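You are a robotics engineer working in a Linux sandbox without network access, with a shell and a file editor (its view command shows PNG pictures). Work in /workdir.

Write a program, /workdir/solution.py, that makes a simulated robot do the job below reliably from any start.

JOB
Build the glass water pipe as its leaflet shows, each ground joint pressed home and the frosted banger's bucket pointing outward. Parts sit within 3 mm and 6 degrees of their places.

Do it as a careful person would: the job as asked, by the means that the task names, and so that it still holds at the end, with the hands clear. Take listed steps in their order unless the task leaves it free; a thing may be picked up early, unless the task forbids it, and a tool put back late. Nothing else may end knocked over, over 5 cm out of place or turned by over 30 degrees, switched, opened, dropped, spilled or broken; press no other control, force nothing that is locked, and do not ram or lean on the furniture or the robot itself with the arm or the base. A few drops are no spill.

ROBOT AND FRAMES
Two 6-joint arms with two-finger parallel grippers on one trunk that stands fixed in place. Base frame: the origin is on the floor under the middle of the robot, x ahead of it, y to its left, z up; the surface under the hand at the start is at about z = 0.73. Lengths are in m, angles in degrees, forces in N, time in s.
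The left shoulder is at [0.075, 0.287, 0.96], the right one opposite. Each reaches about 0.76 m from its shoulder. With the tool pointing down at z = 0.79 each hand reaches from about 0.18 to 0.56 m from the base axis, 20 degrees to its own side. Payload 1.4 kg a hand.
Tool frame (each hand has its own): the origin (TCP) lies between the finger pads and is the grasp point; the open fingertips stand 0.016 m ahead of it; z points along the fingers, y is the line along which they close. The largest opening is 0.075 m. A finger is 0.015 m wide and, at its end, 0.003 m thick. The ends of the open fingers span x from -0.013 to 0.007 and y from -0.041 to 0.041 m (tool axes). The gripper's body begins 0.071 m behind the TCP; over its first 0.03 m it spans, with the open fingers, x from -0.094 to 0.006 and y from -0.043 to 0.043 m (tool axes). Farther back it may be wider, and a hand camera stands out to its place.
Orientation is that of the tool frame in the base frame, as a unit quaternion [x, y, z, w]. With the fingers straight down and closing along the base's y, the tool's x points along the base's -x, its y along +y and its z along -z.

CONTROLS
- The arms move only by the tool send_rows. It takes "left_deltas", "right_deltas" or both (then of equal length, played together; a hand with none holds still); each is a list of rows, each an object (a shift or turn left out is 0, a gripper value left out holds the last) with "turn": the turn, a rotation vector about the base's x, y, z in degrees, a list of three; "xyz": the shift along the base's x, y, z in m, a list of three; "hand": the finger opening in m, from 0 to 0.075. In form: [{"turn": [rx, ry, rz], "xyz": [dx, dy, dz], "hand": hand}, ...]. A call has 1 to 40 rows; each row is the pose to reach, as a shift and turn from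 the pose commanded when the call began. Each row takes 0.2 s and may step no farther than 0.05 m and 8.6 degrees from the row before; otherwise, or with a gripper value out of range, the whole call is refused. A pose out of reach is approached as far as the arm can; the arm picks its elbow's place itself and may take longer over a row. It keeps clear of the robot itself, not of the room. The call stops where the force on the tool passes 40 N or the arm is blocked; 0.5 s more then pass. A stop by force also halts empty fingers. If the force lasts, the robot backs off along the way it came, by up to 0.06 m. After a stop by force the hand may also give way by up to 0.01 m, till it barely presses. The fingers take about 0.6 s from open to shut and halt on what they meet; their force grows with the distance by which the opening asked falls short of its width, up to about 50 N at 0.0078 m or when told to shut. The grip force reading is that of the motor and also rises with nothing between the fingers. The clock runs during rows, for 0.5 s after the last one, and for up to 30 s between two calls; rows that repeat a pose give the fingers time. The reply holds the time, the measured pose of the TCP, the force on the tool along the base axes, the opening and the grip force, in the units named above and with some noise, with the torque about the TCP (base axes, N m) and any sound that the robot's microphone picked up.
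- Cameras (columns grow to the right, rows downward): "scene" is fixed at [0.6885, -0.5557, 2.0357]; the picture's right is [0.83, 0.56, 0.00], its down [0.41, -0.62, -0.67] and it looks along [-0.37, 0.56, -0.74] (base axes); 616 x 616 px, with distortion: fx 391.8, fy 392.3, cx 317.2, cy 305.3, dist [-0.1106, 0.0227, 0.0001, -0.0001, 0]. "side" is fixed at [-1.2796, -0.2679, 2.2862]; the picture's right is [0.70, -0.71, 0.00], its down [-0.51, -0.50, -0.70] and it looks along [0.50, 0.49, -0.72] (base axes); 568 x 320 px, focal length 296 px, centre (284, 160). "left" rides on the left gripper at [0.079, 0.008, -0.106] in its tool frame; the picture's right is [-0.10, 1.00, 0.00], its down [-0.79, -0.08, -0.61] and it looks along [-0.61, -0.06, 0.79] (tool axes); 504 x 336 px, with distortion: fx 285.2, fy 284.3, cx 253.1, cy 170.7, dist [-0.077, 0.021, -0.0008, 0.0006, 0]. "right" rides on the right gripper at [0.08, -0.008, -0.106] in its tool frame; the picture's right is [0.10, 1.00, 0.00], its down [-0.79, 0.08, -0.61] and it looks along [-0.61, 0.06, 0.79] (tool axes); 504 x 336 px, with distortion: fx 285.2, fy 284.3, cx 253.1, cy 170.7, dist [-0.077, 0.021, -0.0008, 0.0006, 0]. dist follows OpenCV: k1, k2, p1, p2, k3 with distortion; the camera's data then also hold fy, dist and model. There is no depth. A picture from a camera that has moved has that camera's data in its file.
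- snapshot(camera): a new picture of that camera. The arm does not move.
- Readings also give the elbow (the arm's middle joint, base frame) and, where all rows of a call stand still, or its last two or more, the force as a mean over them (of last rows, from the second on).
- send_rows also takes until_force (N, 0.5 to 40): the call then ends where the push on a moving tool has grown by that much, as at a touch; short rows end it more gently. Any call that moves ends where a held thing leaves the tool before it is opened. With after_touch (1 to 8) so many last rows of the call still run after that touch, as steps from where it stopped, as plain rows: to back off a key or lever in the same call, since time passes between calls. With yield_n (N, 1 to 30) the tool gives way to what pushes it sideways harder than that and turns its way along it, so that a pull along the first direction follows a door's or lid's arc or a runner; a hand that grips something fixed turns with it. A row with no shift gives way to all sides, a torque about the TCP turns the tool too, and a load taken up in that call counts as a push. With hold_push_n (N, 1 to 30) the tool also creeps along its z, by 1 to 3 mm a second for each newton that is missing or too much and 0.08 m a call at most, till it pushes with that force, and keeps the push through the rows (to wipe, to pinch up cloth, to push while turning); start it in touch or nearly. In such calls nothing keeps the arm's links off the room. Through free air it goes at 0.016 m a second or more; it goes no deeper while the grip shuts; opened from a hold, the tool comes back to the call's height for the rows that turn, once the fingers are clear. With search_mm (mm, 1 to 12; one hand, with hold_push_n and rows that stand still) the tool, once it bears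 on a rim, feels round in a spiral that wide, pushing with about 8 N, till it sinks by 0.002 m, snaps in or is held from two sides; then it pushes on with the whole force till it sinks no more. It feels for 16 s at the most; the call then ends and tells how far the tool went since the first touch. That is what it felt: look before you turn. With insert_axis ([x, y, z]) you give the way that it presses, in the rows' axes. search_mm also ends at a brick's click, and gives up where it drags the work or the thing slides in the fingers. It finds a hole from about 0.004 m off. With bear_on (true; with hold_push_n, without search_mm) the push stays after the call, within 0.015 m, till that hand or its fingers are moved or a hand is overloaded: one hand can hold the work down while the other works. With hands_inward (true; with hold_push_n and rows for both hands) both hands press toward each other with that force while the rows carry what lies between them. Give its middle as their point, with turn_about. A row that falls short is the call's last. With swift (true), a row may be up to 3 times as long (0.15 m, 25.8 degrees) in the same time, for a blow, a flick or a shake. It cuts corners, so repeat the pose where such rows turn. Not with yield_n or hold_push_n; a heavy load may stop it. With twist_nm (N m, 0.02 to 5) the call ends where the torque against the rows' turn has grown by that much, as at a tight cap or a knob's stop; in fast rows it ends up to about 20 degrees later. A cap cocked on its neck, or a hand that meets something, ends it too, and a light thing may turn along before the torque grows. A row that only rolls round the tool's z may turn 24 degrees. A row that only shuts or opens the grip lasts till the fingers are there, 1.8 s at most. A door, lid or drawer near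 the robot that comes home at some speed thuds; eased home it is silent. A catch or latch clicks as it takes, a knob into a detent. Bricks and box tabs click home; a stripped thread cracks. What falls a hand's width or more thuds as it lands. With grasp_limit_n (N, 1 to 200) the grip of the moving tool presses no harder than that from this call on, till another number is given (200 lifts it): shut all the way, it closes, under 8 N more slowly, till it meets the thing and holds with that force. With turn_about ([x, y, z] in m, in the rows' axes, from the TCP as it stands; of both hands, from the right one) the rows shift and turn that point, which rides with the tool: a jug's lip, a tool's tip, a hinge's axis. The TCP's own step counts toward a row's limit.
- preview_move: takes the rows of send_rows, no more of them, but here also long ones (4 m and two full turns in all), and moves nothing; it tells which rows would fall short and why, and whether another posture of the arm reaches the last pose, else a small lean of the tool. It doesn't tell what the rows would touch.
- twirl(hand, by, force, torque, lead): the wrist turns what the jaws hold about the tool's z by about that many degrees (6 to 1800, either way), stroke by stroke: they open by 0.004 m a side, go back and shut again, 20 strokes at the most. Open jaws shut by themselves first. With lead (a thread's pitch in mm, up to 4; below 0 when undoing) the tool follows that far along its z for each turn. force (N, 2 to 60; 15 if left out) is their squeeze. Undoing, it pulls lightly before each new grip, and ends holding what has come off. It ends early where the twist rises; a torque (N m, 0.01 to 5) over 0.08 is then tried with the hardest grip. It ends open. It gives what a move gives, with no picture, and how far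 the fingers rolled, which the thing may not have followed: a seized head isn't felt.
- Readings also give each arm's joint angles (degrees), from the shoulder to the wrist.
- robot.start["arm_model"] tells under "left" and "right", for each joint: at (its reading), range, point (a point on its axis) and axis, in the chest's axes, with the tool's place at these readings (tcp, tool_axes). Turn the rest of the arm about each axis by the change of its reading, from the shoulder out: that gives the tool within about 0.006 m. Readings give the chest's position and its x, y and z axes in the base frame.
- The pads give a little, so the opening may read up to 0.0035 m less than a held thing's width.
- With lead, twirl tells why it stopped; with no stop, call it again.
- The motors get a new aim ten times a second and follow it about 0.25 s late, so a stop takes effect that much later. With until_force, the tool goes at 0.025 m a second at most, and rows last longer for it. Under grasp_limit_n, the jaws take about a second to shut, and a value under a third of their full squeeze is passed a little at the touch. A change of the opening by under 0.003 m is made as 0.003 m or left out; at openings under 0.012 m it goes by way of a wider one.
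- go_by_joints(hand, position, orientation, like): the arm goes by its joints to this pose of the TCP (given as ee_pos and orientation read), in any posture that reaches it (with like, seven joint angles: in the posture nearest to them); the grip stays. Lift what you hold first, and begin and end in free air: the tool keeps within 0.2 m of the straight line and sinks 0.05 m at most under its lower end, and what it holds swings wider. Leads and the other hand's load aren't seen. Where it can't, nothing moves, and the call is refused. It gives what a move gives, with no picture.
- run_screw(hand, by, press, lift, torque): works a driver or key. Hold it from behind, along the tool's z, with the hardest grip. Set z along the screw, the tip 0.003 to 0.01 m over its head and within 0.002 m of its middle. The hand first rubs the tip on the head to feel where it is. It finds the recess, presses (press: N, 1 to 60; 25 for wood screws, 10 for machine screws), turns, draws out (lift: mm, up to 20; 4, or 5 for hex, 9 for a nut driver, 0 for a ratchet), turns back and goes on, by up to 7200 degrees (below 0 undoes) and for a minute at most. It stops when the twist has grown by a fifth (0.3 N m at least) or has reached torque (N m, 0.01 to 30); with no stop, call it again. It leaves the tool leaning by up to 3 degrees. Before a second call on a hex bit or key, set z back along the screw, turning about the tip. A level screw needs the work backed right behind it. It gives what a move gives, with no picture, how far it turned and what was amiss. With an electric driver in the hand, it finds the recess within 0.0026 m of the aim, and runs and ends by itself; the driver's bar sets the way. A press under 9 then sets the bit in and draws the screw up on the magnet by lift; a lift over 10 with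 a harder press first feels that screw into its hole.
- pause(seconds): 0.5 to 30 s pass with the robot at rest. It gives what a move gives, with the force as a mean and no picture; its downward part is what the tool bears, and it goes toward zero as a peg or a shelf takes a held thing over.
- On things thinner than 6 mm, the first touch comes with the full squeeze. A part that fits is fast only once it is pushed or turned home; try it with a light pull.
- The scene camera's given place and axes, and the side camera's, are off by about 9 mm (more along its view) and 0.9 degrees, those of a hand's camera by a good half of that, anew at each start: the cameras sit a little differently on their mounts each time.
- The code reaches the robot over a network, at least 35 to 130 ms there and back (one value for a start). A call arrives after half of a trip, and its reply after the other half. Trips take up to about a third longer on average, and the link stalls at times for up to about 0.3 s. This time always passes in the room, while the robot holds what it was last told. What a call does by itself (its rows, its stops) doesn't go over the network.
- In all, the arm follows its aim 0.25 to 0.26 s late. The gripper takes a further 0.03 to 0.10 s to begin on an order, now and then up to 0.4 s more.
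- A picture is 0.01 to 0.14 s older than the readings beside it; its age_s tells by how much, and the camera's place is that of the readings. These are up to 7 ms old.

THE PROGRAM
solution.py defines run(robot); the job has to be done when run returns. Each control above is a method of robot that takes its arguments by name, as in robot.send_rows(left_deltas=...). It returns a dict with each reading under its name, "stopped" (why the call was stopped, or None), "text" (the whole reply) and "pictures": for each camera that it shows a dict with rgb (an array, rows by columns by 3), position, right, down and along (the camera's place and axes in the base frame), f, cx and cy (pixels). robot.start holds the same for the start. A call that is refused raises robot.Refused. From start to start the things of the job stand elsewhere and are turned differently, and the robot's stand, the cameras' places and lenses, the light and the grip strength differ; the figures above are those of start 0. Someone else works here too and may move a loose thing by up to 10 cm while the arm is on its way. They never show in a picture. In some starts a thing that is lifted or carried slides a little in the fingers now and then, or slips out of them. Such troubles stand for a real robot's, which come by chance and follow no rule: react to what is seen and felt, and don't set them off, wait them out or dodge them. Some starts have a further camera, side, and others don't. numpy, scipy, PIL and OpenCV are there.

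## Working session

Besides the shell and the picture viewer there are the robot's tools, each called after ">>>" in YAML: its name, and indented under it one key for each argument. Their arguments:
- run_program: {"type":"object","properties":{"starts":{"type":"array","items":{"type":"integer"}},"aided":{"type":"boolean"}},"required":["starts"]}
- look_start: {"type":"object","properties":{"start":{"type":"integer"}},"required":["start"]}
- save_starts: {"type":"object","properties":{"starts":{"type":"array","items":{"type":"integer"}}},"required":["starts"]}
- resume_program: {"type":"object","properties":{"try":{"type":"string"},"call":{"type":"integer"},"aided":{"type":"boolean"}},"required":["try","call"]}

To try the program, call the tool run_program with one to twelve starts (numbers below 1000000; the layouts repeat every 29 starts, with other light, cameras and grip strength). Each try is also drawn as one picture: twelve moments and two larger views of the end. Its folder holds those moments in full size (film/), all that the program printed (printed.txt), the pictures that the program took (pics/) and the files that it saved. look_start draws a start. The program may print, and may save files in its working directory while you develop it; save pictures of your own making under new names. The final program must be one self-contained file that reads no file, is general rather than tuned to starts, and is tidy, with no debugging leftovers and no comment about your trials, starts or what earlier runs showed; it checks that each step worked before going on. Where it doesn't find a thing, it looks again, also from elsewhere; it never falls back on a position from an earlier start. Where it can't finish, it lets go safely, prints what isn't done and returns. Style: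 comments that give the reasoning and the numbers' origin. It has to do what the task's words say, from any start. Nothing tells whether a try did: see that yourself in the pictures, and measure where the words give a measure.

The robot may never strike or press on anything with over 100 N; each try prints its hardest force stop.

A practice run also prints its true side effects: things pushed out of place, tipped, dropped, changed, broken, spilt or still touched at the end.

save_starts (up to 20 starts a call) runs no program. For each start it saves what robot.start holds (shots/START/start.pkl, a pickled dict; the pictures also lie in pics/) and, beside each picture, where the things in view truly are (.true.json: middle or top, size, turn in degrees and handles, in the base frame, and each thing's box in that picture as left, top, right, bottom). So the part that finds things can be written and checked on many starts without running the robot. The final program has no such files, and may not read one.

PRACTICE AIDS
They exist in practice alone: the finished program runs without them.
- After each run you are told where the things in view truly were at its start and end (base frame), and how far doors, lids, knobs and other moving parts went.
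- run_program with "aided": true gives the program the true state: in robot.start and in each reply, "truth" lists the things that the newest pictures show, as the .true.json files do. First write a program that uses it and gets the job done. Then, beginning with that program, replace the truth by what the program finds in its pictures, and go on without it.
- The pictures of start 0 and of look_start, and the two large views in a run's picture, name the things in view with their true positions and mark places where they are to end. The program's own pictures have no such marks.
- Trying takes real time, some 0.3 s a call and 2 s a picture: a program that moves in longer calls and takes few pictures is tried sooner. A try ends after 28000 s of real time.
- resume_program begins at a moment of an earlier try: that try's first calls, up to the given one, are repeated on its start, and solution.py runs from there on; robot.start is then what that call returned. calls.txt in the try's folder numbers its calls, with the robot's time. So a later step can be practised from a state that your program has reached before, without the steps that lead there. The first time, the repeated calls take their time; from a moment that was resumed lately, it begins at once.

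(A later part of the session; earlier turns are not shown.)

```bash
cd /workdir && awk '/===== straight mouth/{p=1} p' runs/026_start5047/log.txt | cut -c1-170 | head -24; echo; awk '/===== round bowl/{p=1} /===== bowl lid/{p=0} p' runs/026_start5040/log.txt | cut -c1-170 | head -30; echo;  awk '/===== long down/{p=1} /===== blue/{p=0} p' runs/026_start5047/log.txt | cut -c1-170 | head -50
```

```text
 700 1034.7 ===== straight mouthpiece on right rack
 700 1034.7   plan 0.6s right seat merit 3.60 grip [0.0 -0.0 95.0] w 40+18 tilt 0->0 pick yaw 15 pitch 54 put yaw 35 pitch 54
 700 1034.7   take straight mouthpiece
 703 1040.8     look r 0.2s ag 0.80 err/right rack[-0.2 0.2 0.0] tilt true 0 est 0.4
 706 1043.6     look r 0.1s ag 0.84 err/right rack[-0.2 0.2 0.0] tilt true 0 est 0.4
 710 1048.5       play r 5 F [ 0.   0.1 -0.3] op 38.5 
 711 1050.2   present straight mouthpiece
 711 1050.2       route right None
 714 1057.7     look r 0.2s ag 0.35 err/green chamber[1.0 1.1 -17.4] tilt true 1 est 1.0 left [-0.1 -1.0 31.9] pag 0.00 inhand [36.3 -0.2 28.0]
 714 1057.7     confirm straight mouthpiece True 0.87
 716 1063.5   enter straight mouthpiece
 718 1063.5     look l+r 0.4s ag 0.73 err/green chamber[-0.4 -0.3 0.0] tilt true 1 est 3.8 left [-2.3 -1.6 14.6] pag 0.84 inhand [48.9 0.1 39.9]
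 723 1066.9     look l+r 0.4s ag 0.80 err/green chamber[-0.8 0.3 -0.7] tilt true 4 est 2.1 left [0.2 1.8 27.5] pag 0.79 inhand [47.9 0.0 40.2]
 728 1071.4     look l+r 0.3s ag 0.80 err/green chamber[-1.1 0.4 -0.5] tilt true 2 est 0.3 left [-0.8 -0.2 9.3] pag 0.84 inhand [48.0 0.0 39.8]
 731 1073.6     look l+r 0.3s ag 0.83 err/green chamber[-0.5 0.1 -0.2] tilt true 2 est 0.3 left [-0.4 0.1 2.0] pag 0.92 inhand [48.3 0.0 39.6]
 735 1077.6     look l+r 0.4s ag 0.88 err/green chamber[-0.2 -0.4 0.0] tilt true 0 est 0.3 left [0.0 0.1 1.1] pag 0.91
 736 1081.5   plan 0.9s left seat merit 3.36 grip [0.0 0.0 95.0] w 40+18 tilt 0->0 pick yaw -34 pitch 35 put yaw -24 pitch 35
 736 1081.5   take straight mouthpiece
 737 1084.8       route left None
 740 1092.3     look l 0.2s ag 0.91 err/green chamber[-0.1 -0.3 0.2] tilt true 0 est 0.3 left [0.0 0.1 1.0] pag 0.92
 743 1095.2     look l 0.3s ag 0.89 err/green chamber[-0.1 -0.4 0.3] tilt true 0 est 0.3 left [-0.0 0.1 0.9] pag 0.90
 745 1098.8       play l 5 F [-1.7  0.7  0. ] op 38.2 
 745 1098.8   press_home straight mouthpiece
 746 1100.2       play l 4 F [ 0.5 -0.2  3.1] op 38.2 

 539  728.9 ===== round bowl on None
 539  728.9   examine round bowl
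 541  731.1     look l 0.1s ag 0.88 err[0.2 -0.3 -1.0 1.3] tilt true 73 est 71.6
 541  731.1   find round bowl True 0.3s [-0.1 -0.5 -0.4 0.1]
 543  735.6     look l 0.1s ag 0.90 err[0.1 -0.6 -0.6 1.2] tilt true 73 est 71.6
 543  735.6   find round bowl True 0.6s [-0.0 -0.7 -0.5 1.3]
 543  735.6   plan 0.6s left seat merit 4.15 grip [4.2 -0.0 46.6] w 32+18 tilt 71->0 pick yaw -66 pitch -26 put yaw -32 pitch 45
 543  735.6   take round bowl
 546  744.1     look l 0.1s ag 0.94 err[0.1 -1.1 0.2 1.1] tilt true 73 est 71.7
 549  746.9     look l 0.1s ag 0.88 err[-0.1 -1.1 0.5 0.8] tilt true 73 est 72.0
 553  751.4       play l 5 F [-1.6 -1.7  7.2] op 29.0 
 554  752.9   present round bowl
 556  757.2     look l 0.1s ag 0.36 err/short downstem[6.4 -4.1 -9.9 7.2] tilt true 9 est 0.7 left [-0.6 4.4 40.6] pag 0.86 inhand [13.9 -0.1 20.3]
 558  763.0   enter round bowl
 560  763.0     look l+r 0.3s ag 0.92 err/short downstem[-0.2 0.0 -0.5 2.3] tilt true 9 est 6.4 left [8.5 -1.4 31.3] pag 0.91 inhand [15.0 -0.1 32.9]
 565  765.7     look l+r 0.3s ag 0.95 err/short downstem[-0.0 -0.2 -0.6] tilt true 3 est 1.1 left [1.3 -1.1 30.3] pag 0.92 inhand [14.8 -0.2 33.0]
 572  771.6     look l+r 0.3s ag 0.90 err/short downstem[0.4 -0.1 -0.4] tilt true 1 est 0.3 left [-0.4 0.0 9.0] pag 0.93 inhand [15.1 -0.2 32.9]
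 572  771.6   press_home round bowl
 574  774.9       play l 5 F [0.3 0.1 3.8] op 28.6 
 575  778.1       play l 13 F [-1.1  0.6  6.3] op 28.6 
 576  781.1       play l 12 F [-1.2  0.9  9.9] op 28.6 
 577  784.0       play l 12 F [-0.5  0.7 14.6] op 28.6 heard: snap
 582  790.1     look l+r 0.3s ag 0.94 err/short downstem[-0.2 0.1 -0.5] tilt true 0 est 0.2 left [0.0 -0.0 0.5] pag 0.96
 582  790.1     confirm bubble cap False 0.00

  89  134.6 ===== long downstem on None
  89  134.6   examine long downstem
  91  137.7     look l 0.2s ag 0.93 err[1.2 0.7 0.7 0.5] tilt true 85 est 84.4
  91  137.7   find long downstem True 0.5s [-0.7 2.0 2.0 0.7]
  93  144.4     look l 0.1s ag 0.89 err[0.2 0.2 1.2 1.2] tilt true 85 est 83.7
  93  144.4   find long downstem True 0.5s [0.4 0.8 0.8 0.9]
  93  144.4   plan 3.0s left table [366.4 237.0 736.1] merit 3.08 grip [10.6 -0.0 67.8] w 23+18 tilt 83->84 pick yaw -8 pitch 8 put yaw 79 pitch 9
  93  144.4   take long downstem
  96  155.6     look l 0.1s ag 0.88 err[0.6 1.2 1.0 0.7] tilt true 85 est 84.2
  99  158.4     look l 0.1s ag 0.73 err[0.5 1.3 0.9 0.7] tilt true 85 est 84.2
 101  161.7       play l 5 F [-2.3  0.2  0.3] op 21.6 
 103  163.3     look l 0.1s ag 0.75 err[0.8 0.4 0.7 0.2] tilt true 83 est 82.7 inhand [-24.9 0.1 15.4]
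 103  163.3   set_down long downstem
 106  172.6     look l 0.1s ag 0.69 err[0.9 0.7 -0.5 1.0] tilt true 85 est 83.9 inhand [-24.8 0.1 15.2]
 106  172.6     confirm long downstem True 0.69
 108  174.1     look l 0.1s ag 0.86 err[1.0 1.3 -0.7 0.9] tilt true 85 est 84.0 inhand [-24.6 0.2 15.2]
 112  179.0       play l 4 F [0.  0.8 3.7] op 21.6 
 114  182.5   examine long downstem
 117  185.6     look l 0.2s ag 0.93 err[1.2 1.5 -0.1 1.2] tilt true 85 est 83.6
 117  185.6   find long downstem True 0.3s [1.0 1.1 0.5 1.1]
 119  191.3     look l 0.2s ag 0.94 err[1.2 1.1 -0.0 -0.0] tilt true 85 est 85.0
 119  191.3   find long downstem True 0.4s [1.1 1.3 0.2 0.5]
 119  191.3   plan 1.1s left seat merit 3.78 grip [7.8 -0.1 79.8] w 23+18 tilt 84->0 pick yaw -101 pitch -39 put yaw -21 pitch 44
 119  191.3   take long downstem
 122  199.3     look l 0.1s ag 0.95 err[0.8 0.7 0.2 0.7] tilt true 85 est 84.2
 126  202.6     look l 0.1s ag 0.92 err[0.8 0.8 0.2 0.9] tilt true 85 est 84.0
 128  205.8       play l 5 F [ 0.  -0.4  0.2] op 21.6 
 130  209.9       play l 5 F [-0.2  0.2  0.1] op 0.0 
 130  209.9 PRINT long downstem: the arm was stopped
 130  209.9   recover long downstem
 133  217.4 ===== long downstem on None
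 133  217.4   survey 
 139  226.1     look l+r 0.3s
 143  231.3     look l+r 0.3s
 147  236.3     look l+r 0.3s
 147  236.3   find long downstem True 1.0s [0.4 0.9 0.2 -0.7]
 147  236.3   examine long downstem
 149  240.4     look l 0.2s ag 0.94 err[0.8 1.3 0.1 -1.0] tilt true 85 est 86.1
 149  240.4   find long downstem True 0.3s [0.8 1.3 -0.0 -1.4]
 151  246.1     look l 0.1s ag 0.90 err[0.4 0.9 0.3 0.4] tilt true 85 est 84.5
 151  246.1   find long downstem True 0.4s [0.7 1.1 0.2 0.5]
 151  246.1   plan 1.1s left seat merit 3.53 grip [10.6 -0.0 74.8] w 23+18 tilt 84->0 pick yaw -100 pitch -9 put yaw 22 pitch 74
 151  246.1   take long downstem
 154  255.9     look l 0.1s ag 0.91 err[0.9 0.9 -0.0 0.7] tilt true 85 est 84.2
 158  259.2     look l 0.1s ag 0.93 err[0.9 1.0 0.1 0.6] tilt true 85 est 84.3
 162  264.2       play l 5 F [-0.2 -0.1  0.2] op 21.5 
 163  265.8   present long downstem
 165  271.6     look l 0.1s ag 0.94 err/base[-1.7 -0.9 -0.5] tilt true 1 est 0.5 left [3.0 3.2 81.6] pag 0.71 inhand [28.6 0.2 18.2]
 166  275.6   enter long downstem
 168  275.6     look l+r 0.3s ag 0.94 err/base[-0.4 -0.7 -0.3] tilt true 1 est 1.6 left [0.5 2.6 81.4] pag 0.87 inhand [28.9 0.2 17.3]
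```

>>> run_program:
  starts: [6024,6025,6026,6027,6028,6033,6036,6037,6039,6043,6046,6047]

```text
start 6024: the program ran to its end; ended at 937 s after 693 calls; force stops 0; side effects: none; picture: runs/029_start6024/film.png
truly, at the start (base frame, m): honeycomb diffuser middle [0.407, 0.293, 0.757], turned -78.0 degrees; honeycomb diffuser middle [0.423, -0.257, 0.757], turned -91.0 degrees; banger liner middle [0.425, -0.121, 0.752], turned -91.0 degrees; bubble cap middle [0.424, -0.189, 0.771], turned -91.0 degrees; bowl lid middle [0.393, 0.359, 0.764], turned -78.0 degrees; long downstem middle [0.528, 0.319, 0.774], turned -78.0 degrees; reclaim catcher middle [0.549, -0.124, 0.771], turned -91.0 degrees; blue chamber middle [0.547, -0.26, 0.778], turned -91.0 degrees; small ash catcher middle [0.514, 0.385, 0.777], turned -78.0 degrees; frosted banger middle [0.487, -0.147, 0.765], turned -91.0 degrees; short downstem middle [0.597, 0.202, 0.741], turned -43.0 degrees; green chamber middle [0.499, 0.452, 0.778], turned -78.0 degrees; round bowl middle [0.453, 0.372, 0.762], turned -78.0 degrees; straight mouthpiece middle [0.548, -0.192, 0.787], turned -91.0 degrees; first bamboo rack middle [0.453, 0.372, 0.744], turned -78.0 degrees; pipe base middle [0.498, 0.07, 0.772], turned -90.0 degrees
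truly, at the end (base frame, m): banger liner middle [0.499, -0.053, 0.881], turned -77.0 degrees; bubble cap middle [0.5, -0.054, 0.911], turned -88.0 degrees; bowl lid middle [0.499, 0.15, 0.95], turned -96.0 degrees; long downstem middle [0.498, 0.15, 0.793], turned -91.0 degrees; reclaim catcher middle [0.498, -0.01, 0.821], turned -49.0 degrees; blue chamber middle [0.498, 0.07, 0.835], turned -51.0 degrees; small ash catcher middle [0.498, 0.15, 0.852], turned -119.0 degrees; frosted banger middle [0.498, -0.034, 0.861], turned -90.0 degrees; short downstem middle [0.498, 0.15, 0.884], turned -156.0 degrees; green chamber middle [0.498, 0.07, 0.895], turned -110.0 degrees; round bowl middle [0.498, 0.15, 0.92], turned -104.0 degrees; straight mouthpiece middle [0.498, 0.07, 0.964], turned -54.0 degrees; first bamboo rack middle [0.453, 0.372, 0.744], turned -78.0 degrees; second bamboo rack middle [0.486, -0.191, 0.744], turned -91.0 degrees
The pipe is built.

start 6025: the program ran to its end; ended at 923 s after 675 calls; force stops 0; side effects: none; picture: runs/029_start6025/film.png
truly, at the start (base frame, m): honeycomb diffuser middle [0.427, 0.229, 0.757], turned -87.0 degrees; banger liner middle [0.421, -0.191, 0.752], turned -75.0 degrees; bubble cap middle [0.44, -0.257, 0.771], turned -75.0 degrees; bowl lid middle [0.423, 0.297, 0.764], turned -87.0 degrees; long downstem middle [0.413, 0.405, 0.77], turned 23.0 degrees; reclaim catcher middle [0.541, -0.158, 0.771], turned -75.0 degrees; blue chamber middle [0.577, -0.289, 0.778], turned -75.0 degrees; small ash catcher middle [0.547, 0.304, 0.777], turned -87.0 degrees; frosted banger middle [0.488, -0.199, 0.765], turned -75.0 degrees; short downstem middle [0.496, 0.166, 0.741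], turned -164.0 degrees; green chamber middle [0.543, 0.372, 0.778], turned -87.0 degrees; round bowl middle [0.485, 0.301, 0.762], turned -87.0 degrees; straight mouthpiece middle [0.559, -0.224, 0.787], turned -75.0 degrees; first bamboo rack middle [0.485, 0.301, 0.744], turned -87.0 degrees; second bamboo rack middle [0.499, -0.24, 0.744], turned -75.0 degrees
truly, at the end (base frame, m): banger liner middle [0.498, -0.105, 0.881], turned -67.0 degrees; bubble cap middle [0.498, -0.105, 0.911], turned -53.0 degrees; bowl lid middle [0.498, 0.1, 0.95], turned -122.0 degrees; long downstem middle [0.498, 0.1, 0.793], turned -20.0 degrees; reclaim catcher middle [0.498, -0.06, 0.821], turned -62.0 degrees; blue chamber middle [0.498, 0.02, 0.835], turned 31.0 degrees; small ash catcher middle [0.498, 0.1, 0.852], turned -123.0 degrees; frosted banger middle [0.498, -0.085, 0.861], turned -90.0 degrees; short downstem middle [0.498, 0.1, 0.884], turned 177.0 degrees; green chamber middle [0.498, 0.02, 0.895], turned -128.0 degrees; round bowl middle [0.498, 0.1, 0.92], turned -120.0 degrees; straight mouthpiece middle [0.498, 0.02, 0.964], turned -42.0 degrees; first bamboo rack middle [0.485, 0.301, 0.744], turned -87.0 degrees; second bamboo rack middle [0.499, -0.24, 0.744], turned -74.0 degrees
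The pipe is built.

start 6026: the program ran to its end; ended at 943 s after 664 calls; force stops 0; side effects: none; picture: runs/029_start6026/film.png
truly, at the start (base frame, m): honeycomb diffuser middle [0.382, 0.188, 0.757], turned -90.0 degrees; honeycomb diffuser middle [0.366, -0.373, 0.757], turned -90.0 degrees; banger liner middle [0.366, -0.237, 0.752], turned -90.0 degrees; bubble cap middle [0.366, -0.305, 0.771], turned -90.0 degrees; bowl lid middle [0.382, 0.256, 0.764], turned -90.0 degrees; long downstem middle [0.506, 0.188, 0.774], turned -90.0 degrees; reclaim catcher middle [0.31, -0.092, 0.745], turned 160.0 degrees; blue chamber middle [0.49, -0.373, 0.778], turned -90.0 degrees; small ash catcher middle [0.506, 0.256, 0.777], turned -90.0 degrees; frosted banger middle [0.428, -0.262, 0.765], turned -90.0 degrees; short downstem middle [0.284, 0.104, 0.741], turned 158.0 degrees; green chamber middle [0.505, 0.324, 0.778], turned -90.0 degrees; round bowl middle [0.268, 0.3, 0.742], turned 168.0 degrees; straight mouthpiece middle [0.49, -0.305, 0.787], turned -90.0 degrees; second bamboo rack middle [0.428, -0.305, 0.744], turned -90.0 degrees; pipe base middle [0.448, -0.03, 0.772], turned -90.0 degrees
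truly, at the end (base frame, m): banger liner middle [0.449, -0.153, 0.881], turned -97.0 degrees; bubble cap middle [0.449, -0.153, 0.911], turned -74.0 degrees; bowl lid middle [0.449, 0.049, 0.95], turned -114.0 degrees; long downstem middle [0.448, 0.05, 0.793], turned -99.0 degrees; reclaim catcher middle [0.448, -0.11, 0.821], turned -111.0 degrees; blue chamber middle [0.448, -0.03, 0.835], turned -13.0 degrees; small ash catcher middle [0.448, 0.05, 0.852], turned -112.0 degrees; frosted banger middle [0.448, -0.135, 0.861], turned -90.0 degrees; short downstem middle [0.448, 0.05, 0.884], turned -137.0 degrees; green chamber middle [0.448, -0.03, 0.895], turned -143.0 degrees; round bowl middle [0.448, 0.05, 0.92], turned 171.0 degrees; straight mouthpiece middle [0.448, -0.03, 0.964], turned -54.0 degrees; second bamboo rack middle [0.428, -0.305, 0.744], turned -90.0 degrees; first bamboo rack middle [0.443, 0.256, 0.744], turned -90.0 degrees
reclaim catcher: the arm was stopped on its way
The pipe is built.

start 6027: the program ran to its end; ended at 824 s after 613 calls; force stops 0; side effects: none; picture: runs/029_start6027/film.png
truly, at the start (base frame, m): honeycomb diffuser middle [0.314, 0.169, 0.757], turned -100.0 degrees; honeycomb diffuser middle [0.354, -0.359, 0.757], turned -83.0 degrees; banger liner middle [0.337, -0.224, 0.752], turned -83.0 degrees; bubble cap middle [0.345, -0.291, 0.771], turned -83.0 degrees; bowl lid middle [0.326, 0.236, 0.764], turned -100.0 degrees; long downstem middle [0.437, 0.147, 0.774], turned -100.0 degrees; reclaim catcher middle [0.461, -0.209, 0.771], turned -83.0 degrees; blue chamber middle [0.477, -0.344, 0.778], turned -83.0 degrees; small ash catcher middle [0.449, 0.214, 0.777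], turned -100.0 degrees; frosted banger middle [0.402, -0.241, 0.765], turned -83.0 degrees; short downstem middle [0.375, 0.158, 0.766], turned -100.0 degrees; green chamber middle [0.461, 0.281, 0.778], turned -100.0 degrees; round bowl middle [0.425, 0.393, 0.742], turned 72.0 degrees; straight mouthpiece middle [0.469, -0.277, 0.787], turned -83.0 degrees; pipe base middle [0.398, -0.03, 0.772], turned -90.0 degrees; second bamboo rack middle [0.407, -0.284, 0.744], turned -83.0 degrees
truly, at the end (base frame, m): banger liner middle [0.399, -0.154, 0.881], turned -48.0 degrees; bubble cap middle [0.4, -0.154, 0.911], turned -67.0 degrees; bowl lid middle [0.398, 0.05, 0.95], turned -134.0 degrees; long downstem middle [0.398, 0.05, 0.793], turned -112.0 degrees; reclaim catcher middle [0.398, -0.11, 0.821], turned -55.0 degrees; blue chamber middle [0.398, -0.03, 0.835], turned -68.0 degrees; small ash catcher middle [0.398, 0.05, 0.852], turned -123.0 degrees; frosted banger middle [0.398, -0.135, 0.861], turned -90.0 degrees; short downstem middle [0.398, 0.05, 0.884], turned -112.0 degrees; green chamber middle [0.398, -0.03, 0.895], turned -133.0 degrees; round bowl middle [0.398, 0.05, 0.92], turned 99.0 degrees; straight mouthpiece middle [0.398, -0.03, 0.964], turned -52.0 degrees; second bamboo rack middle [0.407, -0.284, 0.744], turned -83.0 degrees; first bamboo rack middle [0.387, 0.225, 0.744], turned -100.0 degrees; teal t-shirt middle [0.601, -0.582, 0.774], its own corners (two of the hem, then the upper outer ends) [[0.593, -0.488, 0.733], [0.62, -0.592, 0.732], [0.472, -0.501, 0.742], [0.66, -0.513, 0.731]], the middle of its top edge [0.569, -0.692, 0.734], 12% lying open
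The pipe is built.

start 6028: the program ran to its end; ended at 910 s after 656 calls; force stops 0; side effects: none; picture: runs/029_start6028/film.png
truly, at the start (base frame, m): honeycomb diffuser middle [0.366, 0.277, 0.757], turned -90.0 degrees; honeycomb diffuser middle [0.394, -0.28, 0.757], turned -87.0 degrees; banger liner middle [0.388, -0.144, 0.752], turned -87.0 degrees; bubble cap middle [0.391, -0.212, 0.771], turned -87.0 degrees; bowl lid middle [0.366, 0.345, 0.764], turned -90.0 degrees; long downstem middle [0.379, 0.473, 0.74], turned 117.0 degrees; reclaim catcher middle [0.511, -0.138, 0.771], turned -87.0 degrees; blue chamber middle [0.518, -0.274, 0.778], turned -87.0 degrees; small ash catcher middle [0.49, 0.345, 0.777], turned -90.0 degrees; frosted banger middle [0.451, -0.166, 0.765], turned -87.0 degrees; short downstem middle [0.428, 0.277, 0.766], turned -90.0 degrees; green chamber middle [0.49, 0.413, 0.778], turned -90.0 degrees; round bowl middle [0.295, 0.413, 0.742], turned 135.0 degrees; straight mouthpiece middle [0.515, -0.206, 0.787], turned -87.0 degrees; second bamboo rack middle [0.453, -0.209, 0.744], turned -87.0 degrees; pipe base middle [0.448, 0.07, 0.772], turned -90.0 degrees
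truly, at the end (base frame, m): banger liner middle [0.449, -0.053, 0.881], turned -85.0 degrees; bubble cap middle [0.448, -0.053, 0.911], turned -76.0 degrees; bowl lid middle [0.448, 0.15, 0.95], turned -123.0 degrees; long downstem middle [0.449, 0.15, 0.793], turned -179.0 degrees; reclaim catcher middle [0.448, -0.01, 0.821], turned -48.0 degrees; blue chamber middle [0.449, 0.07, 0.835], turned -54.0 degrees; small ash catcher middle [0.449, 0.15, 0.852], turned -114.0 degrees; frosted banger middle [0.448, -0.034, 0.861], turned -90.0 degrees; short downstem middle [0.449, 0.15, 0.884], turned -111.0 degrees; green chamber middle [0.449, 0.07, 0.895], turned -129.0 degrees; round bowl middle [0.449, 0.15, 0.92], turned -106.0 degrees; straight mouthpiece middle [0.449, 0.07, 0.964], turned -54.0 degrees; first bamboo rack middle [0.428, 0.345, 0.744], turned -90.0 degrees; second bamboo rack middle [0.453, -0.209, 0.744], turned -87.0 degrees; teal t-shirt middle [0.651, -0.481, 0.774], its own corners (two of the hem, then the upper outer ends) [[0.643, -0.388, 0.733], [0.67, -0.492, 0.732], [0.522, -0.401, 0.742], [0.71, -0.413, 0.731]], the middle of its top edge [0.619, -0.592, 0.734], 12% lying open
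The pipe is built.

start 6033: the program ran to its end; ended at 1124 s after 766 calls; force stops 0; side effects: none; picture: runs/029_start6033/film.png
truly, at the start (base frame, m): honeycomb diffuser middle [0.432, 0.266, 0.757], turned -78.0 degrees; honeycomb diffuser middle [0.438, -0.287, 0.757], turned -89.0 degrees; banger liner middle [0.436, -0.151, 0.752], turned -89.0 degrees; bubble cap middle [0.437, -0.219, 0.771], turned -89.0 degrees; bowl lid middle [0.417, 0.332, 0.764], turned -78.0 degrees; long downstem middle [0.574, 0.22, 0.74], turned -96.0 degrees; reclaim catcher middle [0.56, -0.149, 0.771], turned -89.0 degrees; blue chamber middle [0.562, -0.285, 0.778], turned -89.0 degrees; small ash catcher middle [0.436, 0.501, 0.748], turned 168.0 degrees; frosted banger middle [0.498, -0.175, 0.765], turned -89.0 degrees; short downstem middle [0.492, 0.279, 0.766], turned -78.0 degrees; green chamber middle [0.524, 0.425, 0.778], turned -78.0 degrees; round bowl middle [0.389, 0.447, 0.742], turned 43.0 degrees; straight mouthpiece middle [0.561, -0.217, 0.787], turned -89.0 degrees; first bamboo rack middle [0.478, 0.345, 0.744], turned -78.0 degrees; second bamboo rack middle [0.499, -0.218, 0.744], turned -89.0 degrees
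truly, at the end (base frame, m): banger liner middle [0.5, -0.053, 0.881], turned -87.0 degrees; bubble cap middle [0.5, -0.053, 0.911], turned -76.0 degrees; bowl lid middle [0.499, 0.15, 0.95], turned -96.0 degrees; long downstem middle [0.498, 0.15, 0.793], turned 158.0 degrees; reclaim catcher middle [0.498, -0.01, 0.821], turned -63.0 degrees; blue chamber middle [0.498, 0.07, 0.835], turned -59.0 degrees; small ash catcher middle [0.498, 0.15, 0.852], turned 177.0 degrees; frosted banger middle [0.499, -0.034, 0.861], turned -89.0 degrees; short downstem middle [0.498, 0.15, 0.884], turned -91.0 degrees; green chamber middle [0.498, 0.07, 0.895], turned -106.0 degrees; round bowl middle [0.498, 0.15, 0.92], turned -117.0 degrees; straight mouthpiece middle [0.498, 0.07, 0.964], turned -55.0 degrees; first bamboo rack middle [0.479, 0.338, 0.744], turned -76.0 degrees; second bamboo rack middle [0.498, -0.218, 0.744], turned -89.0 degrees
round bowl: something is in the hand's way
The pipe is built.

start 6036: the program ran to its end; ended at 1086 s after 737 calls; force stops 1, the hardest at 45 N; side effects: none; picture: runs/029_start6036/film.png
truly, at the start (base frame, m): honeycomb diffuser middle [0.408, 0.209, 0.757], turned -88.0 degrees; honeycomb diffuser middle [0.418, -0.293, 0.757], turned -102.0 degrees; banger liner middle [0.447, -0.16, 0.752], turned -102.0 degrees; bubble cap middle [0.433, -0.226, 0.771], turned -102.0 degrees; bowl lid middle [0.405, 0.277, 0.764], turned -88.0 degrees; long downstem middle [0.532, 0.214, 0.774], turned -88.0 degrees; reclaim catcher middle [0.568, -0.187, 0.771], turned -102.0 degrees; blue chamber middle [0.539, -0.319, 0.778], turned -102.0 degrees; small ash catcher middle [0.529, 0.282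, 0.777], turned -88.0 degrees; frosted banger middle [0.503, -0.197, 0.765], turned -102.0 degrees; short downstem middle [0.491, 0.435, 0.741], turned 162.0 degrees; green chamber middle [0.527, 0.35, 0.778], turned -88.0 degrees; round bowl middle [0.467, 0.279, 0.762], turned -88.0 degrees; straight mouthpiece middle [0.554, -0.253, 0.787], turned -102.0 degrees; pipe base middle [0.498, 0.02, 0.772], turned -90.0 degrees; first bamboo rack middle [0.467, 0.279, 0.744], turned -88.0 degrees
truly, at the end (base frame, m): banger liner middle [0.466, -0.108, 0.881], turned -125.0 degrees; bubble cap middle [0.467, -0.107, 0.911], turned -94.0 degrees; bowl lid middle [0.497, 0.095, 0.95], turned -63.0 degrees; long downstem middle [0.497, 0.094, 0.793], turned -118.0 degrees; reclaim catcher middle [0.473, -0.064, 0.821], turned -72.0 degrees; blue chamber middle [0.485, 0.015, 0.835], turned -127.0 degrees; small ash catcher middle [0.497, 0.094, 0.852], turned -115.0 degrees; frosted banger middle [0.469, -0.089, 0.861], turned -99.0 degrees; short downstem middle [0.497, 0.094, 0.884], turned -118.0 degrees; green chamber middle [0.485, 0.015, 0.895], turned -133.0 degrees; round bowl middle [0.497, 0.094, 0.92], turned -100.0 degrees; straight mouthpiece middle [0.485, 0.015, 0.964], turned -71.0 degrees; first bamboo rack middle [0.459, 0.227, 0.744], turned -78.0 degrees; second bamboo rack middle [0.489, -0.239, 0.744], turned -101.0 degrees
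frosted banger: it has swung round in the fingers
short downstem: the arm was stopped on its way
green chamber: it is not where it was
The pipe is built.

start 6037: the program ran to its end; ended at 1018 s after 661 calls; force stops 0; side effects: none; picture: runs/029_start6037/film.png
truly, at the start (base frame, m): honeycomb diffuser middle [0.431, 0.271, 0.757], turned -90.0 degrees; honeycomb diffuser middle [0.416, -0.272, 0.757], turned -95.0 degrees; banger liner middle [0.428, -0.136, 0.752], turned -95.0 degrees; bubble cap middle [0.422, -0.204, 0.771], turned -95.0 degrees; bowl lid middle [0.43, 0.339, 0.764], turned -90.0 degrees; long downstem middle [0.568, 0.223, 0.74], turned -113.0 degrees; reclaim catcher middle [0.552, -0.147, 0.771], turned -95.0 degrees; blue chamber middle [0.54, -0.282, 0.778], turned -95.0 degrees; small ash catcher middle [0.554, 0.34, 0.777], turned -90.0 degrees; frosted banger middle [0.494, -0.111, 0.764], turned -67.0 degrees; short downstem middle [0.326, 0.461, 0.741], turned -29.0 degrees; green chamber middle [0.553, 0.408, 0.778], turned -90.0 degrees; round bowl middle [0.492, 0.339, 0.762], turned -90.0 degrees; straight mouthpiece middle [0.546, -0.214, 0.787], turned -95.0 degrees; first bamboo rack middle [0.492, 0.339, 0.744], turned -90.0 degrees; second bamboo rack middle [0.484, -0.209, 0.744], turned -95.0 degrees
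truly, at the end (base frame, m): banger liner middle [0.499, -0.054, 0.881], turned -94.0 degrees; bubble cap middle [0.499, -0.053, 0.911], turned -71.0 degrees; bowl lid middle [0.498, 0.149, 0.95], turned -120.0 degrees; long downstem middle [0.498, 0.15, 0.793], turned -113.0 degrees; reclaim catcher middle [0.498, -0.01, 0.821], turned -38.0 degrees; blue chamber middle [0.498, 0.07, 0.835], turned -47.0 degrees; small ash catcher middle [0.498, 0.15, 0.852], turned -106.0 degrees; frosted banger middle [0.498, -0.035, 0.861], turned -91.0 degrees; short downstem middle [0.498, 0.15, 0.884], turned 159.0 degrees; green chamber middle [0.498, 0.07, 0.895], turned -129.0 degrees; round bowl middle [0.498, 0.15, 0.92], turned -123.0 degrees; straight mouthpiece middle [0.498, 0.07, 0.964], turned -56.0 degrees; first bamboo rack middle [0.492, 0.339, 0.744], turned -90.0 degrees; second bamboo rack middle [0.484, -0.209, 0.744], turned -95.0 degrees
The pipe is built.

start 6039: the program ran to its end; ended at 1027 s after 685 calls; force stops 0; side effects: none; picture: runs/029_start6039/film.png
truly, at the start (base frame, m): honeycomb diffuser middle [0.34, 0.21, 0.757], turned -92.0 degrees; honeycomb diffuser middle [0.405, -0.369, 0.757], turned -79.0 degrees; banger liner middle [0.38, -0.235, 0.752], turned -79.0 degrees; bubble cap middle [0.393, -0.302, 0.771], turned -79.0 degrees; bowl lid middle [0.343, 0.278, 0.764], turned -92.0 degrees; long downstem middle [0.383, 0.126, 0.74], turned 76.0 degrees; reclaim catcher middle [0.502, -0.213, 0.771], turned -79.0 degrees; blue chamber middle [0.527, -0.346, 0.778], turned -79.0 degrees; small ash catcher middle [0.467, 0.273, 0.777], turned -92.0 degrees; frosted banger middle [0.446, -0.248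, 0.765], turned -79.0 degrees; short downstem middle [0.452, 0.119, 0.74], turned -10.0 degrees; green chamber middle [0.469, 0.341, 0.778], turned -92.0 degrees; round bowl middle [0.405, 0.276, 0.762], turned -92.0 degrees; straight mouthpiece middle [0.514, -0.279, 0.787], turned -79.0 degrees; pipe base middle [0.448, -0.03, 0.772], turned -90.0 degrees; first bamboo rack middle [0.405, 0.276, 0.744], turned -92.0 degrees
truly, at the end (base frame, m): banger liner middle [0.448, -0.154, 0.881], turned -59.0 degrees; bubble cap middle [0.447, -0.153, 0.911], turned -52.0 degrees; bowl lid middle [0.448, 0.049, 0.95], turned -179.0 degrees; long downstem middle [0.448, 0.05, 0.793], turned -129.0 degrees; reclaim catcher middle [0.448, -0.11, 0.821], turned -51.0 degrees; blue chamber middle [0.448, -0.03, 0.835], turned -2.0 degrees; small ash catcher middle [0.448, 0.05, 0.852], turned -116.0 degrees; frosted banger middle [0.448, -0.135, 0.861], turned -91.0 degrees; short downstem middle [0.448, 0.05, 0.884], turned 135.0 degrees; green chamber middle [0.448, -0.03, 0.895], turned -134.0 degrees; round bowl middle [0.448, 0.05, 0.92], turned -122.0 degrees; straight mouthpiece middle [0.448, -0.03, 0.964], turned -54.0 degrees; first bamboo rack middle [0.405, 0.276, 0.744], turned -92.0 degrees; second bamboo rack middle [0.453, -0.291, 0.744], turned -79.0 degrees
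The pipe is built.

start 6043: the program ran to its end; ended at 913 s after 634 calls; force stops 0; side effects: none; picture: runs/029_start6043/film.png
truly, at the start (base frame, m): honeycomb diffuser middle [0.313, 0.192, 0.757], turned -87.0 degrees; honeycomb diffuser middle [0.342, -0.309, 0.757], turned -88.0 degrees; banger liner middle [0.337, -0.173, 0.752], turned -88.0 degrees; bubble cap middle [0.339, -0.241, 0.771], turned -88.0 degrees; bowl lid middle [0.309, 0.26, 0.764], turned -87.0 degrees; long downstem middle [0.294, 0.367, 0.77], turned 159.0 degrees; reclaim catcher middle [0.46, -0.168, 0.771], turned -88.0 degrees; blue chamber middle [0.466, -0.304, 0.778], turned -88.0 degrees; small ash catcher middle [0.433, 0.267, 0.777], turned -87.0 degrees; frosted banger middle [0.399, -0.195, 0.765], turned -88.0 degrees; short downstem middle [0.377, 0.44, 0.741], turned 14.0 degrees; green chamber middle [0.429, 0.335, 0.778], turned -87.0 degrees; round bowl middle [0.371, 0.264, 0.762], turned -87.0 degrees; straight mouthpiece middle [0.463, -0.236, 0.787], turned -88.0 degrees; second bamboo rack middle [0.401, -0.238, 0.744], turned -88.0 degrees; pipe base middle [0.398, 0.02, 0.772], turned -90.0 degrees
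truly, at the end (base frame, m): banger liner middle [0.397, -0.104, 0.881], turned -54.0 degrees; bubble cap middle [0.397, -0.103, 0.911], turned -69.0 degrees; bowl lid middle [0.398, 0.099, 0.95], turned 4.0 degrees; long downstem middle [0.398, 0.1, 0.793], turned 112.0 degrees; reclaim catcher middle [0.398, -0.06, 0.821], turned -44.0 degrees; blue chamber middle [0.398, 0.02, 0.835], turned -58.0 degrees; small ash catcher middle [0.398, 0.1, 0.852], turned -110.0 degrees; frosted banger middle [0.398, -0.085, 0.861], turned -90.0 degrees; short downstem middle [0.398, 0.1, 0.884], turned -105.0 degrees; green chamber middle [0.398, 0.02, 0.895], turned -141.0 degrees; round bowl middle [0.398, 0.1, 0.92], turned -105.0 degrees; straight mouthpiece middle [0.398, 0.02, 0.964], turned -62.0 degrees; first bamboo rack middle [0.371, 0.263, 0.744], turned -87.0 degrees; second bamboo rack middle [0.401, -0.238, 0.744], turned -88.0 degrees; teal t-shirt middle [0.601, -0.532, 0.774], its own corners (two of the hem, then the upper outer ends) [[0.593, -0.438, 0.733], [0.62, -0.542, 0.732], [0.472, -0.451, 0.742], [0.66, -0.463, 0.731]], the middle of its top edge [0.569, -0.642, 0.734], 12% lying open
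The pipe is built.

start 6046: the program ran to its end; ended at 850 s after 601 calls; force stops 0; side effects: none; picture: runs/029_start6046/film.png
truly, at the start (base frame, m): honeycomb diffuser middle [0.283, 0.155, 0.757], turned -79.0 degrees; honeycomb diffuser middle [0.32, -0.383, 0.757], turned -91.0 degrees; banger liner middle [0.323, -0.247, 0.752], turned -91.0 degrees; bubble cap middle [0.322, -0.315, 0.771], turned -91.0 degrees; bowl lid middle [0.27, 0.222, 0.764], turned -79.0 degrees; long downstem middle [0.405, 0.179, 0.774], turned -79.0 degrees; reclaim catcher middle [0.519, -0.207, 0.745], turned -60.0 degrees; blue chamber middle [0.444, -0.386, 0.778], turned -91.0 degrees; small ash catcher middle [0.392, 0.245, 0.777], turned -79.0 degrees; frosted banger middle [0.399, -0.219, 0.764], turned -96.0 degrees; short downstem middle [0.344, 0.167, 0.766], turned -79.0 degrees; green chamber middle [0.379, 0.312, 0.778], turned -79.0 degrees; round bowl middle [0.331, 0.234, 0.762], turned -79.0 degrees; straight mouthpiece middle [0.446, -0.318, 0.787], turned -91.0 degrees; second bamboo rack middle [0.384, -0.316, 0.744], turned -91.0 degrees; pipe base middle [0.398, -0.03, 0.772], turned -90.0 degrees
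truly, at the end (base frame, m): banger liner middle [0.398, -0.153, 0.881], turned -87.0 degrees; bubble cap middle [0.398, -0.153, 0.911], turned -1.0 degrees; bowl lid middle [0.399, 0.05, 0.95], turned -95.0 degrees; long downstem middle [0.398, 0.05, 0.793], turned -93.0 degrees; reclaim catcher middle [0.398, -0.11, 0.821], turned 144.0 degrees; blue chamber middle [0.398, -0.03, 0.835], turned 20.0 degrees; small ash catcher middle [0.398, 0.05, 0.852], turned -102.0 degrees; frosted banger middle [0.398, -0.135, 0.861], turned -91.0 degrees; short downstem middle [0.398, 0.05, 0.884], turned -99.0 degrees; green chamber middle [0.398, -0.03, 0.895], turned -119.0 degrees; round bowl middle [0.398, 0.05, 0.92], turned -99.0 degrees; straight mouthpiece middle [0.398, -0.03, 0.964], turned -58.0 degrees; second bamboo rack middle [0.383, -0.316, 0.744], turned -91.0 degrees; first bamboo rack middle [0.331, 0.234, 0.744], turned -79.0 degrees; teal t-shirt middle [0.601, -0.582, 0.774], its own corners (two of the hem, then the upper outer ends) [[0.593, -0.488, 0.733], [0.62, -0.592, 0.732], [0.472, -0.501, 0.742], [0.66, -0.513, 0.731]], the middle of its top edge [0.569, -0.692, 0.734], 12% lying open
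The pipe is built.

start 6047: the program ran to its end; ended at 1103 s after 743 calls; force stops 0; side effects: none; picture: runs/029_start6047/film.png
truly, at the start (base frame, m): honeycomb diffuser middle [0.443, 0.238, 0.757], turned -90.0 degrees; honeycomb diffuser middle [0.421, -0.267, 0.757], turned -98.0 degrees; banger liner middle [0.376, -0.079, 0.743], turned -143.0 degrees; bubble cap middle [0.431, -0.2, 0.771], turned -98.0 degrees; bowl lid middle [0.443, 0.306, 0.764], turned -90.0 degrees; long downstem middle [0.347, 0.229, 0.74], turned -159.0 degrees; reclaim catcher middle [0.366, -0.134, 0.745], turned 91.0 degrees; blue chamber middle [0.543, -0.285, 0.778], turned -98.0 degrees; small ash catcher middle [0.567, 0.306, 0.777], turned -90.0 degrees; frosted banger middle [0.498, -0.166, 0.765], turned -98.0 degrees; short downstem middle [0.505, 0.238, 0.766], turned -90.0 degrees; green chamber middle [0.567, 0.374, 0.778], turned -90.0 degrees; round bowl middle [0.505, 0.306, 0.762], turned -90.0 degrees; straight mouthpiece middle [0.553, -0.218, 0.787], turned -98.0 degrees; pipe base middle [0.498, 0.07, 0.772], turned -90.0 degrees; first bamboo rack middle [0.505, 0.306, 0.744], turned -90.0 degrees
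truly, at the end (base frame, m): banger liner middle [0.499, -0.053, 0.881], turned 142.0 degrees; bubble cap middle [0.499, -0.053, 0.911], turned -78.0 degrees; bowl lid middle [0.499, 0.15, 0.95], turned -111.0 degrees; long downstem middle [0.498, 0.15, 0.793], turned -134.0 degrees; reclaim catcher middle [0.498, -0.01, 0.821], turned -131.0 degrees; blue chamber middle [0.498, 0.07, 0.835], turned -61.0 degrees; small ash catcher middle [0.498, 0.15, 0.852], turned -103.0 degrees; frosted banger middle [0.498, -0.035, 0.861], turned -90.0 degrees; short downstem middle [0.498, 0.15, 0.884], turned -98.0 degrees; green chamber middle [0.498, 0.07, 0.895], turned -135.0 degrees; round bowl middle [0.498, 0.15, 0.92], turned -107.0 degrees; straight mouthpiece middle [0.498, 0.07, 0.964], turned -63.0 degrees; first bamboo rack middle [0.505, 0.306, 0.744], turned -90.0 degrees; second bamboo rack middle [0.492, -0.209, 0.744], turned -98.0 degrees
second diffuser: it does not go down into its socket
The pipe is built.
```

```bash
cd /workdir; grep -n pause runs/029_start6036/calls.txt runs/029_start6026/calls.txt runs/029_start6033/calls.txt runs/029_start6047/calls.txt; c=$(grep pause runs/029_start6036/calls.txt | head -1 | cut -d' ' -f1); sed -n "$((c-30)),$((c+12))p" runs/029_start6036/calls.txt | tr '\n' ';'; python3 around.py 029_start6036 $c 10 6
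```

```text
runs/029_start6036/calls.txt:303:303 459.1 s pause
runs/029_start6036/calls.txt:418:418 635.5 s pause
runs/029_start6026/calls.txt:67:67 108.8 s pause
273 417.2 s send_rows;274 417.3 s snapshot;275 418.2 s send_rows;276 419.0 s send_rows;277 419.7 s send_rows;278 422.3 s send_rows;279 423.9 s send_rows;280 426.6 s send_rows;281 426.6 s snapshot;282 431.8 s send_rows;283 431.9 s snapshot;284 432.0 s snapshot;285 433.8 s send_rows;286 434.6 s send_rows;287 435.4 s send_rows;288 435.5 s snapshot;289 435.6 s snapshot;290 436.7 s send_rows;291 437.5 s send_rows;292 438.2 s send_rows;293 440.2 s send_rows;294 441.8 s send_rows;295 441.9 s snapshot;296 442.0 s snapshot;297 444.3 s send_rows;298 445.9 s send_rows;299 447.5 s send_rows;300 451.1 s send_rows;301 454.5 s send_rows;302 457.0 s send_rows;303 459.1 s pause;304 459.9 s send_rows;305 461.7 s send_rows;306 463.2 s send_rows;307 463.3 s snapshot;308 463.4 s snapshot;309 470.6 s send_rows;310 474.8 s send_rows;311 477.1 s send_rows;312 477.2 s snapshot;313 478.4 s send_rows;314 479.2 s send_rows;315 480.6 s send_rows;
```

View /tmp/a.png

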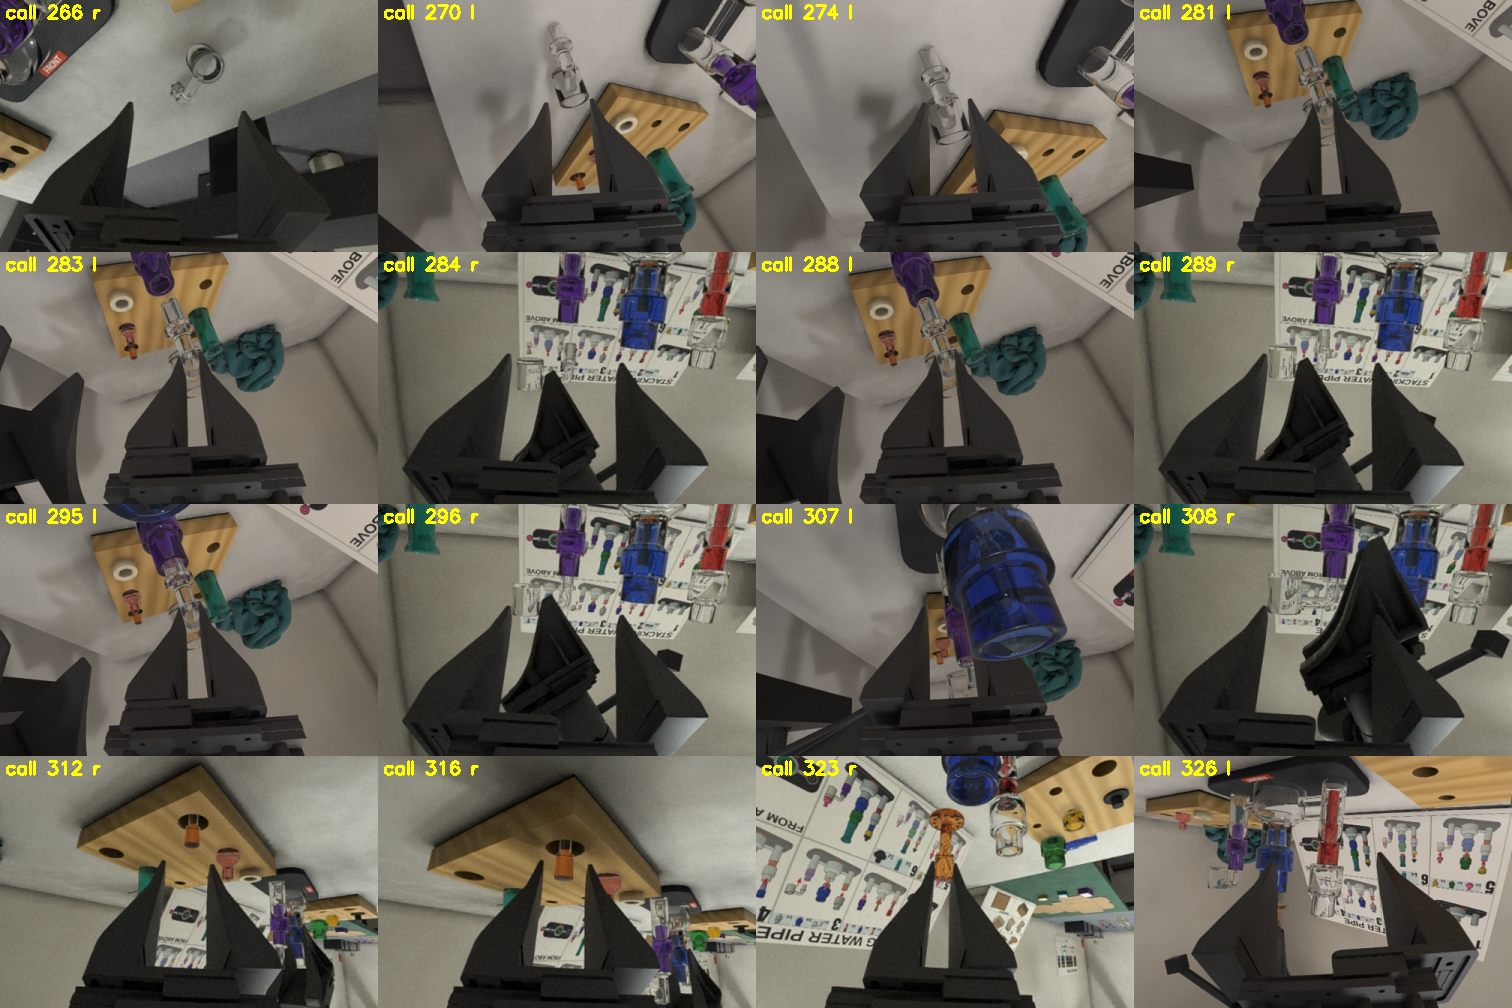

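```bash
cd /workdir && c=418; sed -n "$((c-22)),$((c+12))p" runs/029_start6036/calls.txt | tr '\n' ';'; python3 around.py 029_start6036 $c 8 8
```

```text
396 595.6 s snapshot;397 601.5 s send_rows;398 601.5 s snapshot;399 607.1 s send_rows;400 610.4 s send_rows;401 615.3 s send_rows;402 615.4 s snapshot;403 617.7 s send_rows;404 618.7 s send_rows;405 619.5 s send_rows;406 621.0 s send_rows;407 621.1 s snapshot;408 622.0 s send_rows;409 622.8 s send_rows;410 623.7 s send_rows;411 623.8 s snapshot;412 624.6 s send_rows;413 625.4 s send_rows;414 627.6 s send_rows;415 629.2 s send_rows;416 629.3 s snapshot;417 633.4 s send_rows;418 635.5 s pause;419 636.8 s send_rows;420 643.6 s send_rows;421 643.6 s snapshot;422 644.8 s send_rows;423 645.7 s send_rows;424 645.8 s snapshot;425 646.6 s send_rows;426 647.4 s send_rows;427 648.2 s send_rows;428 649.8 s send_rows;429 651.4 s send_rows;430 652.8 s send_rows;
```

View /tmp/a.png

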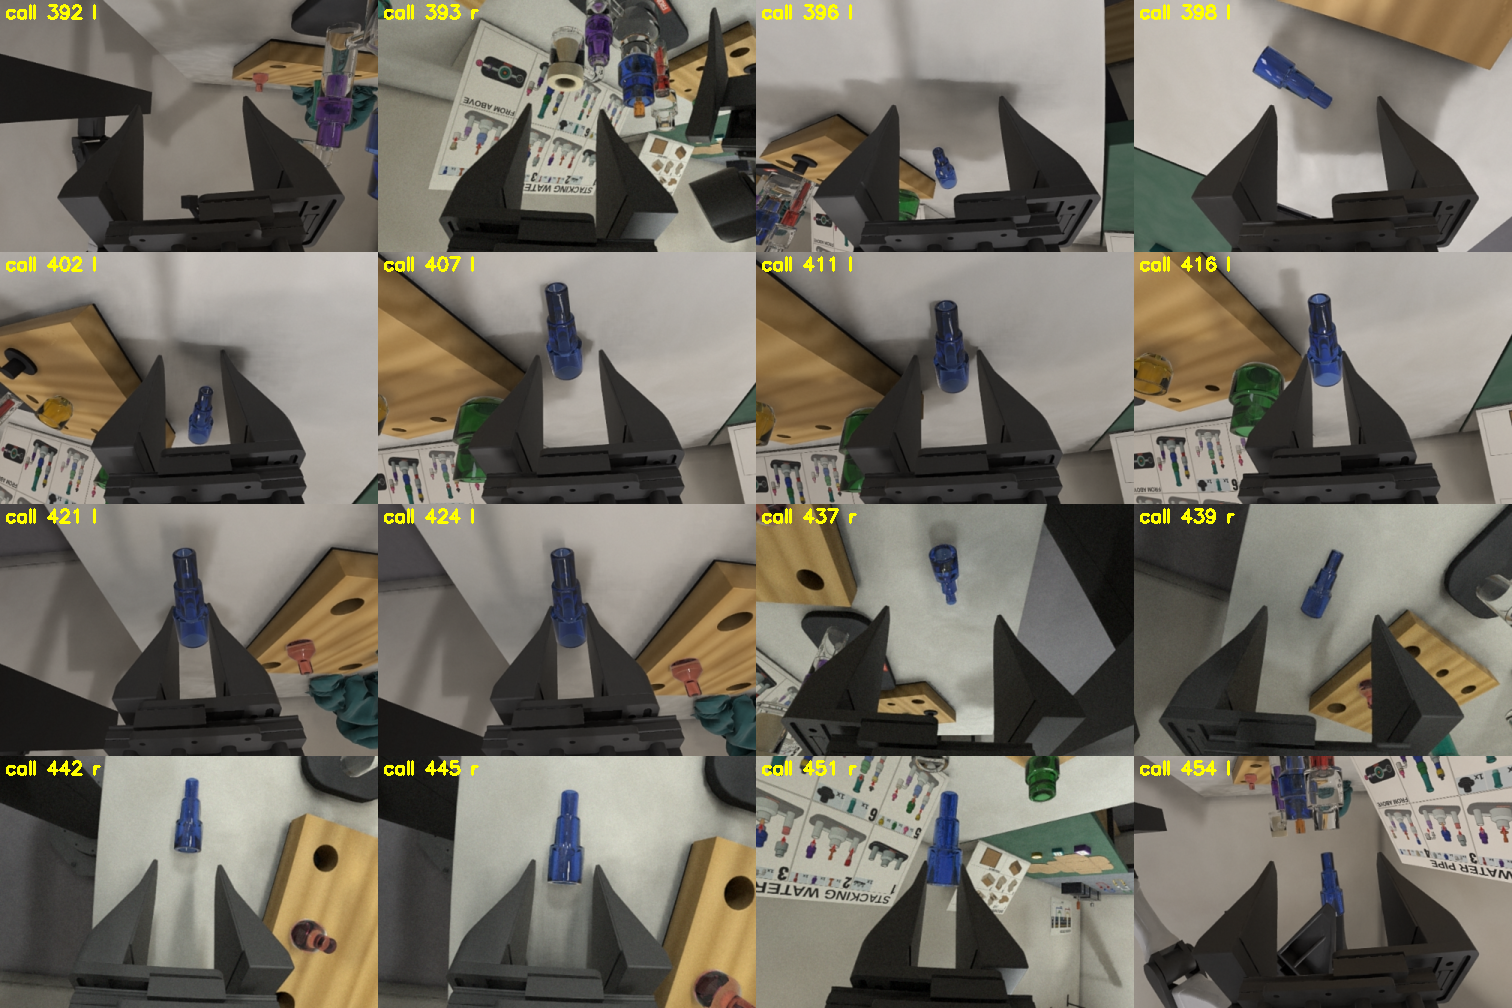

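```bash
cd /workdir && ls runs/029_start6036/film; cat > solution.py <<'E'
def run(robot):
    print(robot.start['text'])
    for t in robot.start.get('truth') or []:
        if 'rack' in t['name'] or 'base' in t['name'] or 'banger' in t['name'] or 'blue' in t['name']: print(t['name'],t.get('middle'),t.get('turn'),t.get('tilt'))
    for c in ('scene',):
        r=robot.snapshot(camera=c)
        for t in r.get('truth') or []: print(t['name'],t.get('middle'),t.get('turn'),t.get('tilt'))
E
```

```text
00_0s.png
01_36s.png
02_73s.png
03_113s.png
04_160s.png
05_224s.png
06_357s.png
07_508s.png
08_678s.png
09_796s.png
10_931s.png
11_1086s.png
```

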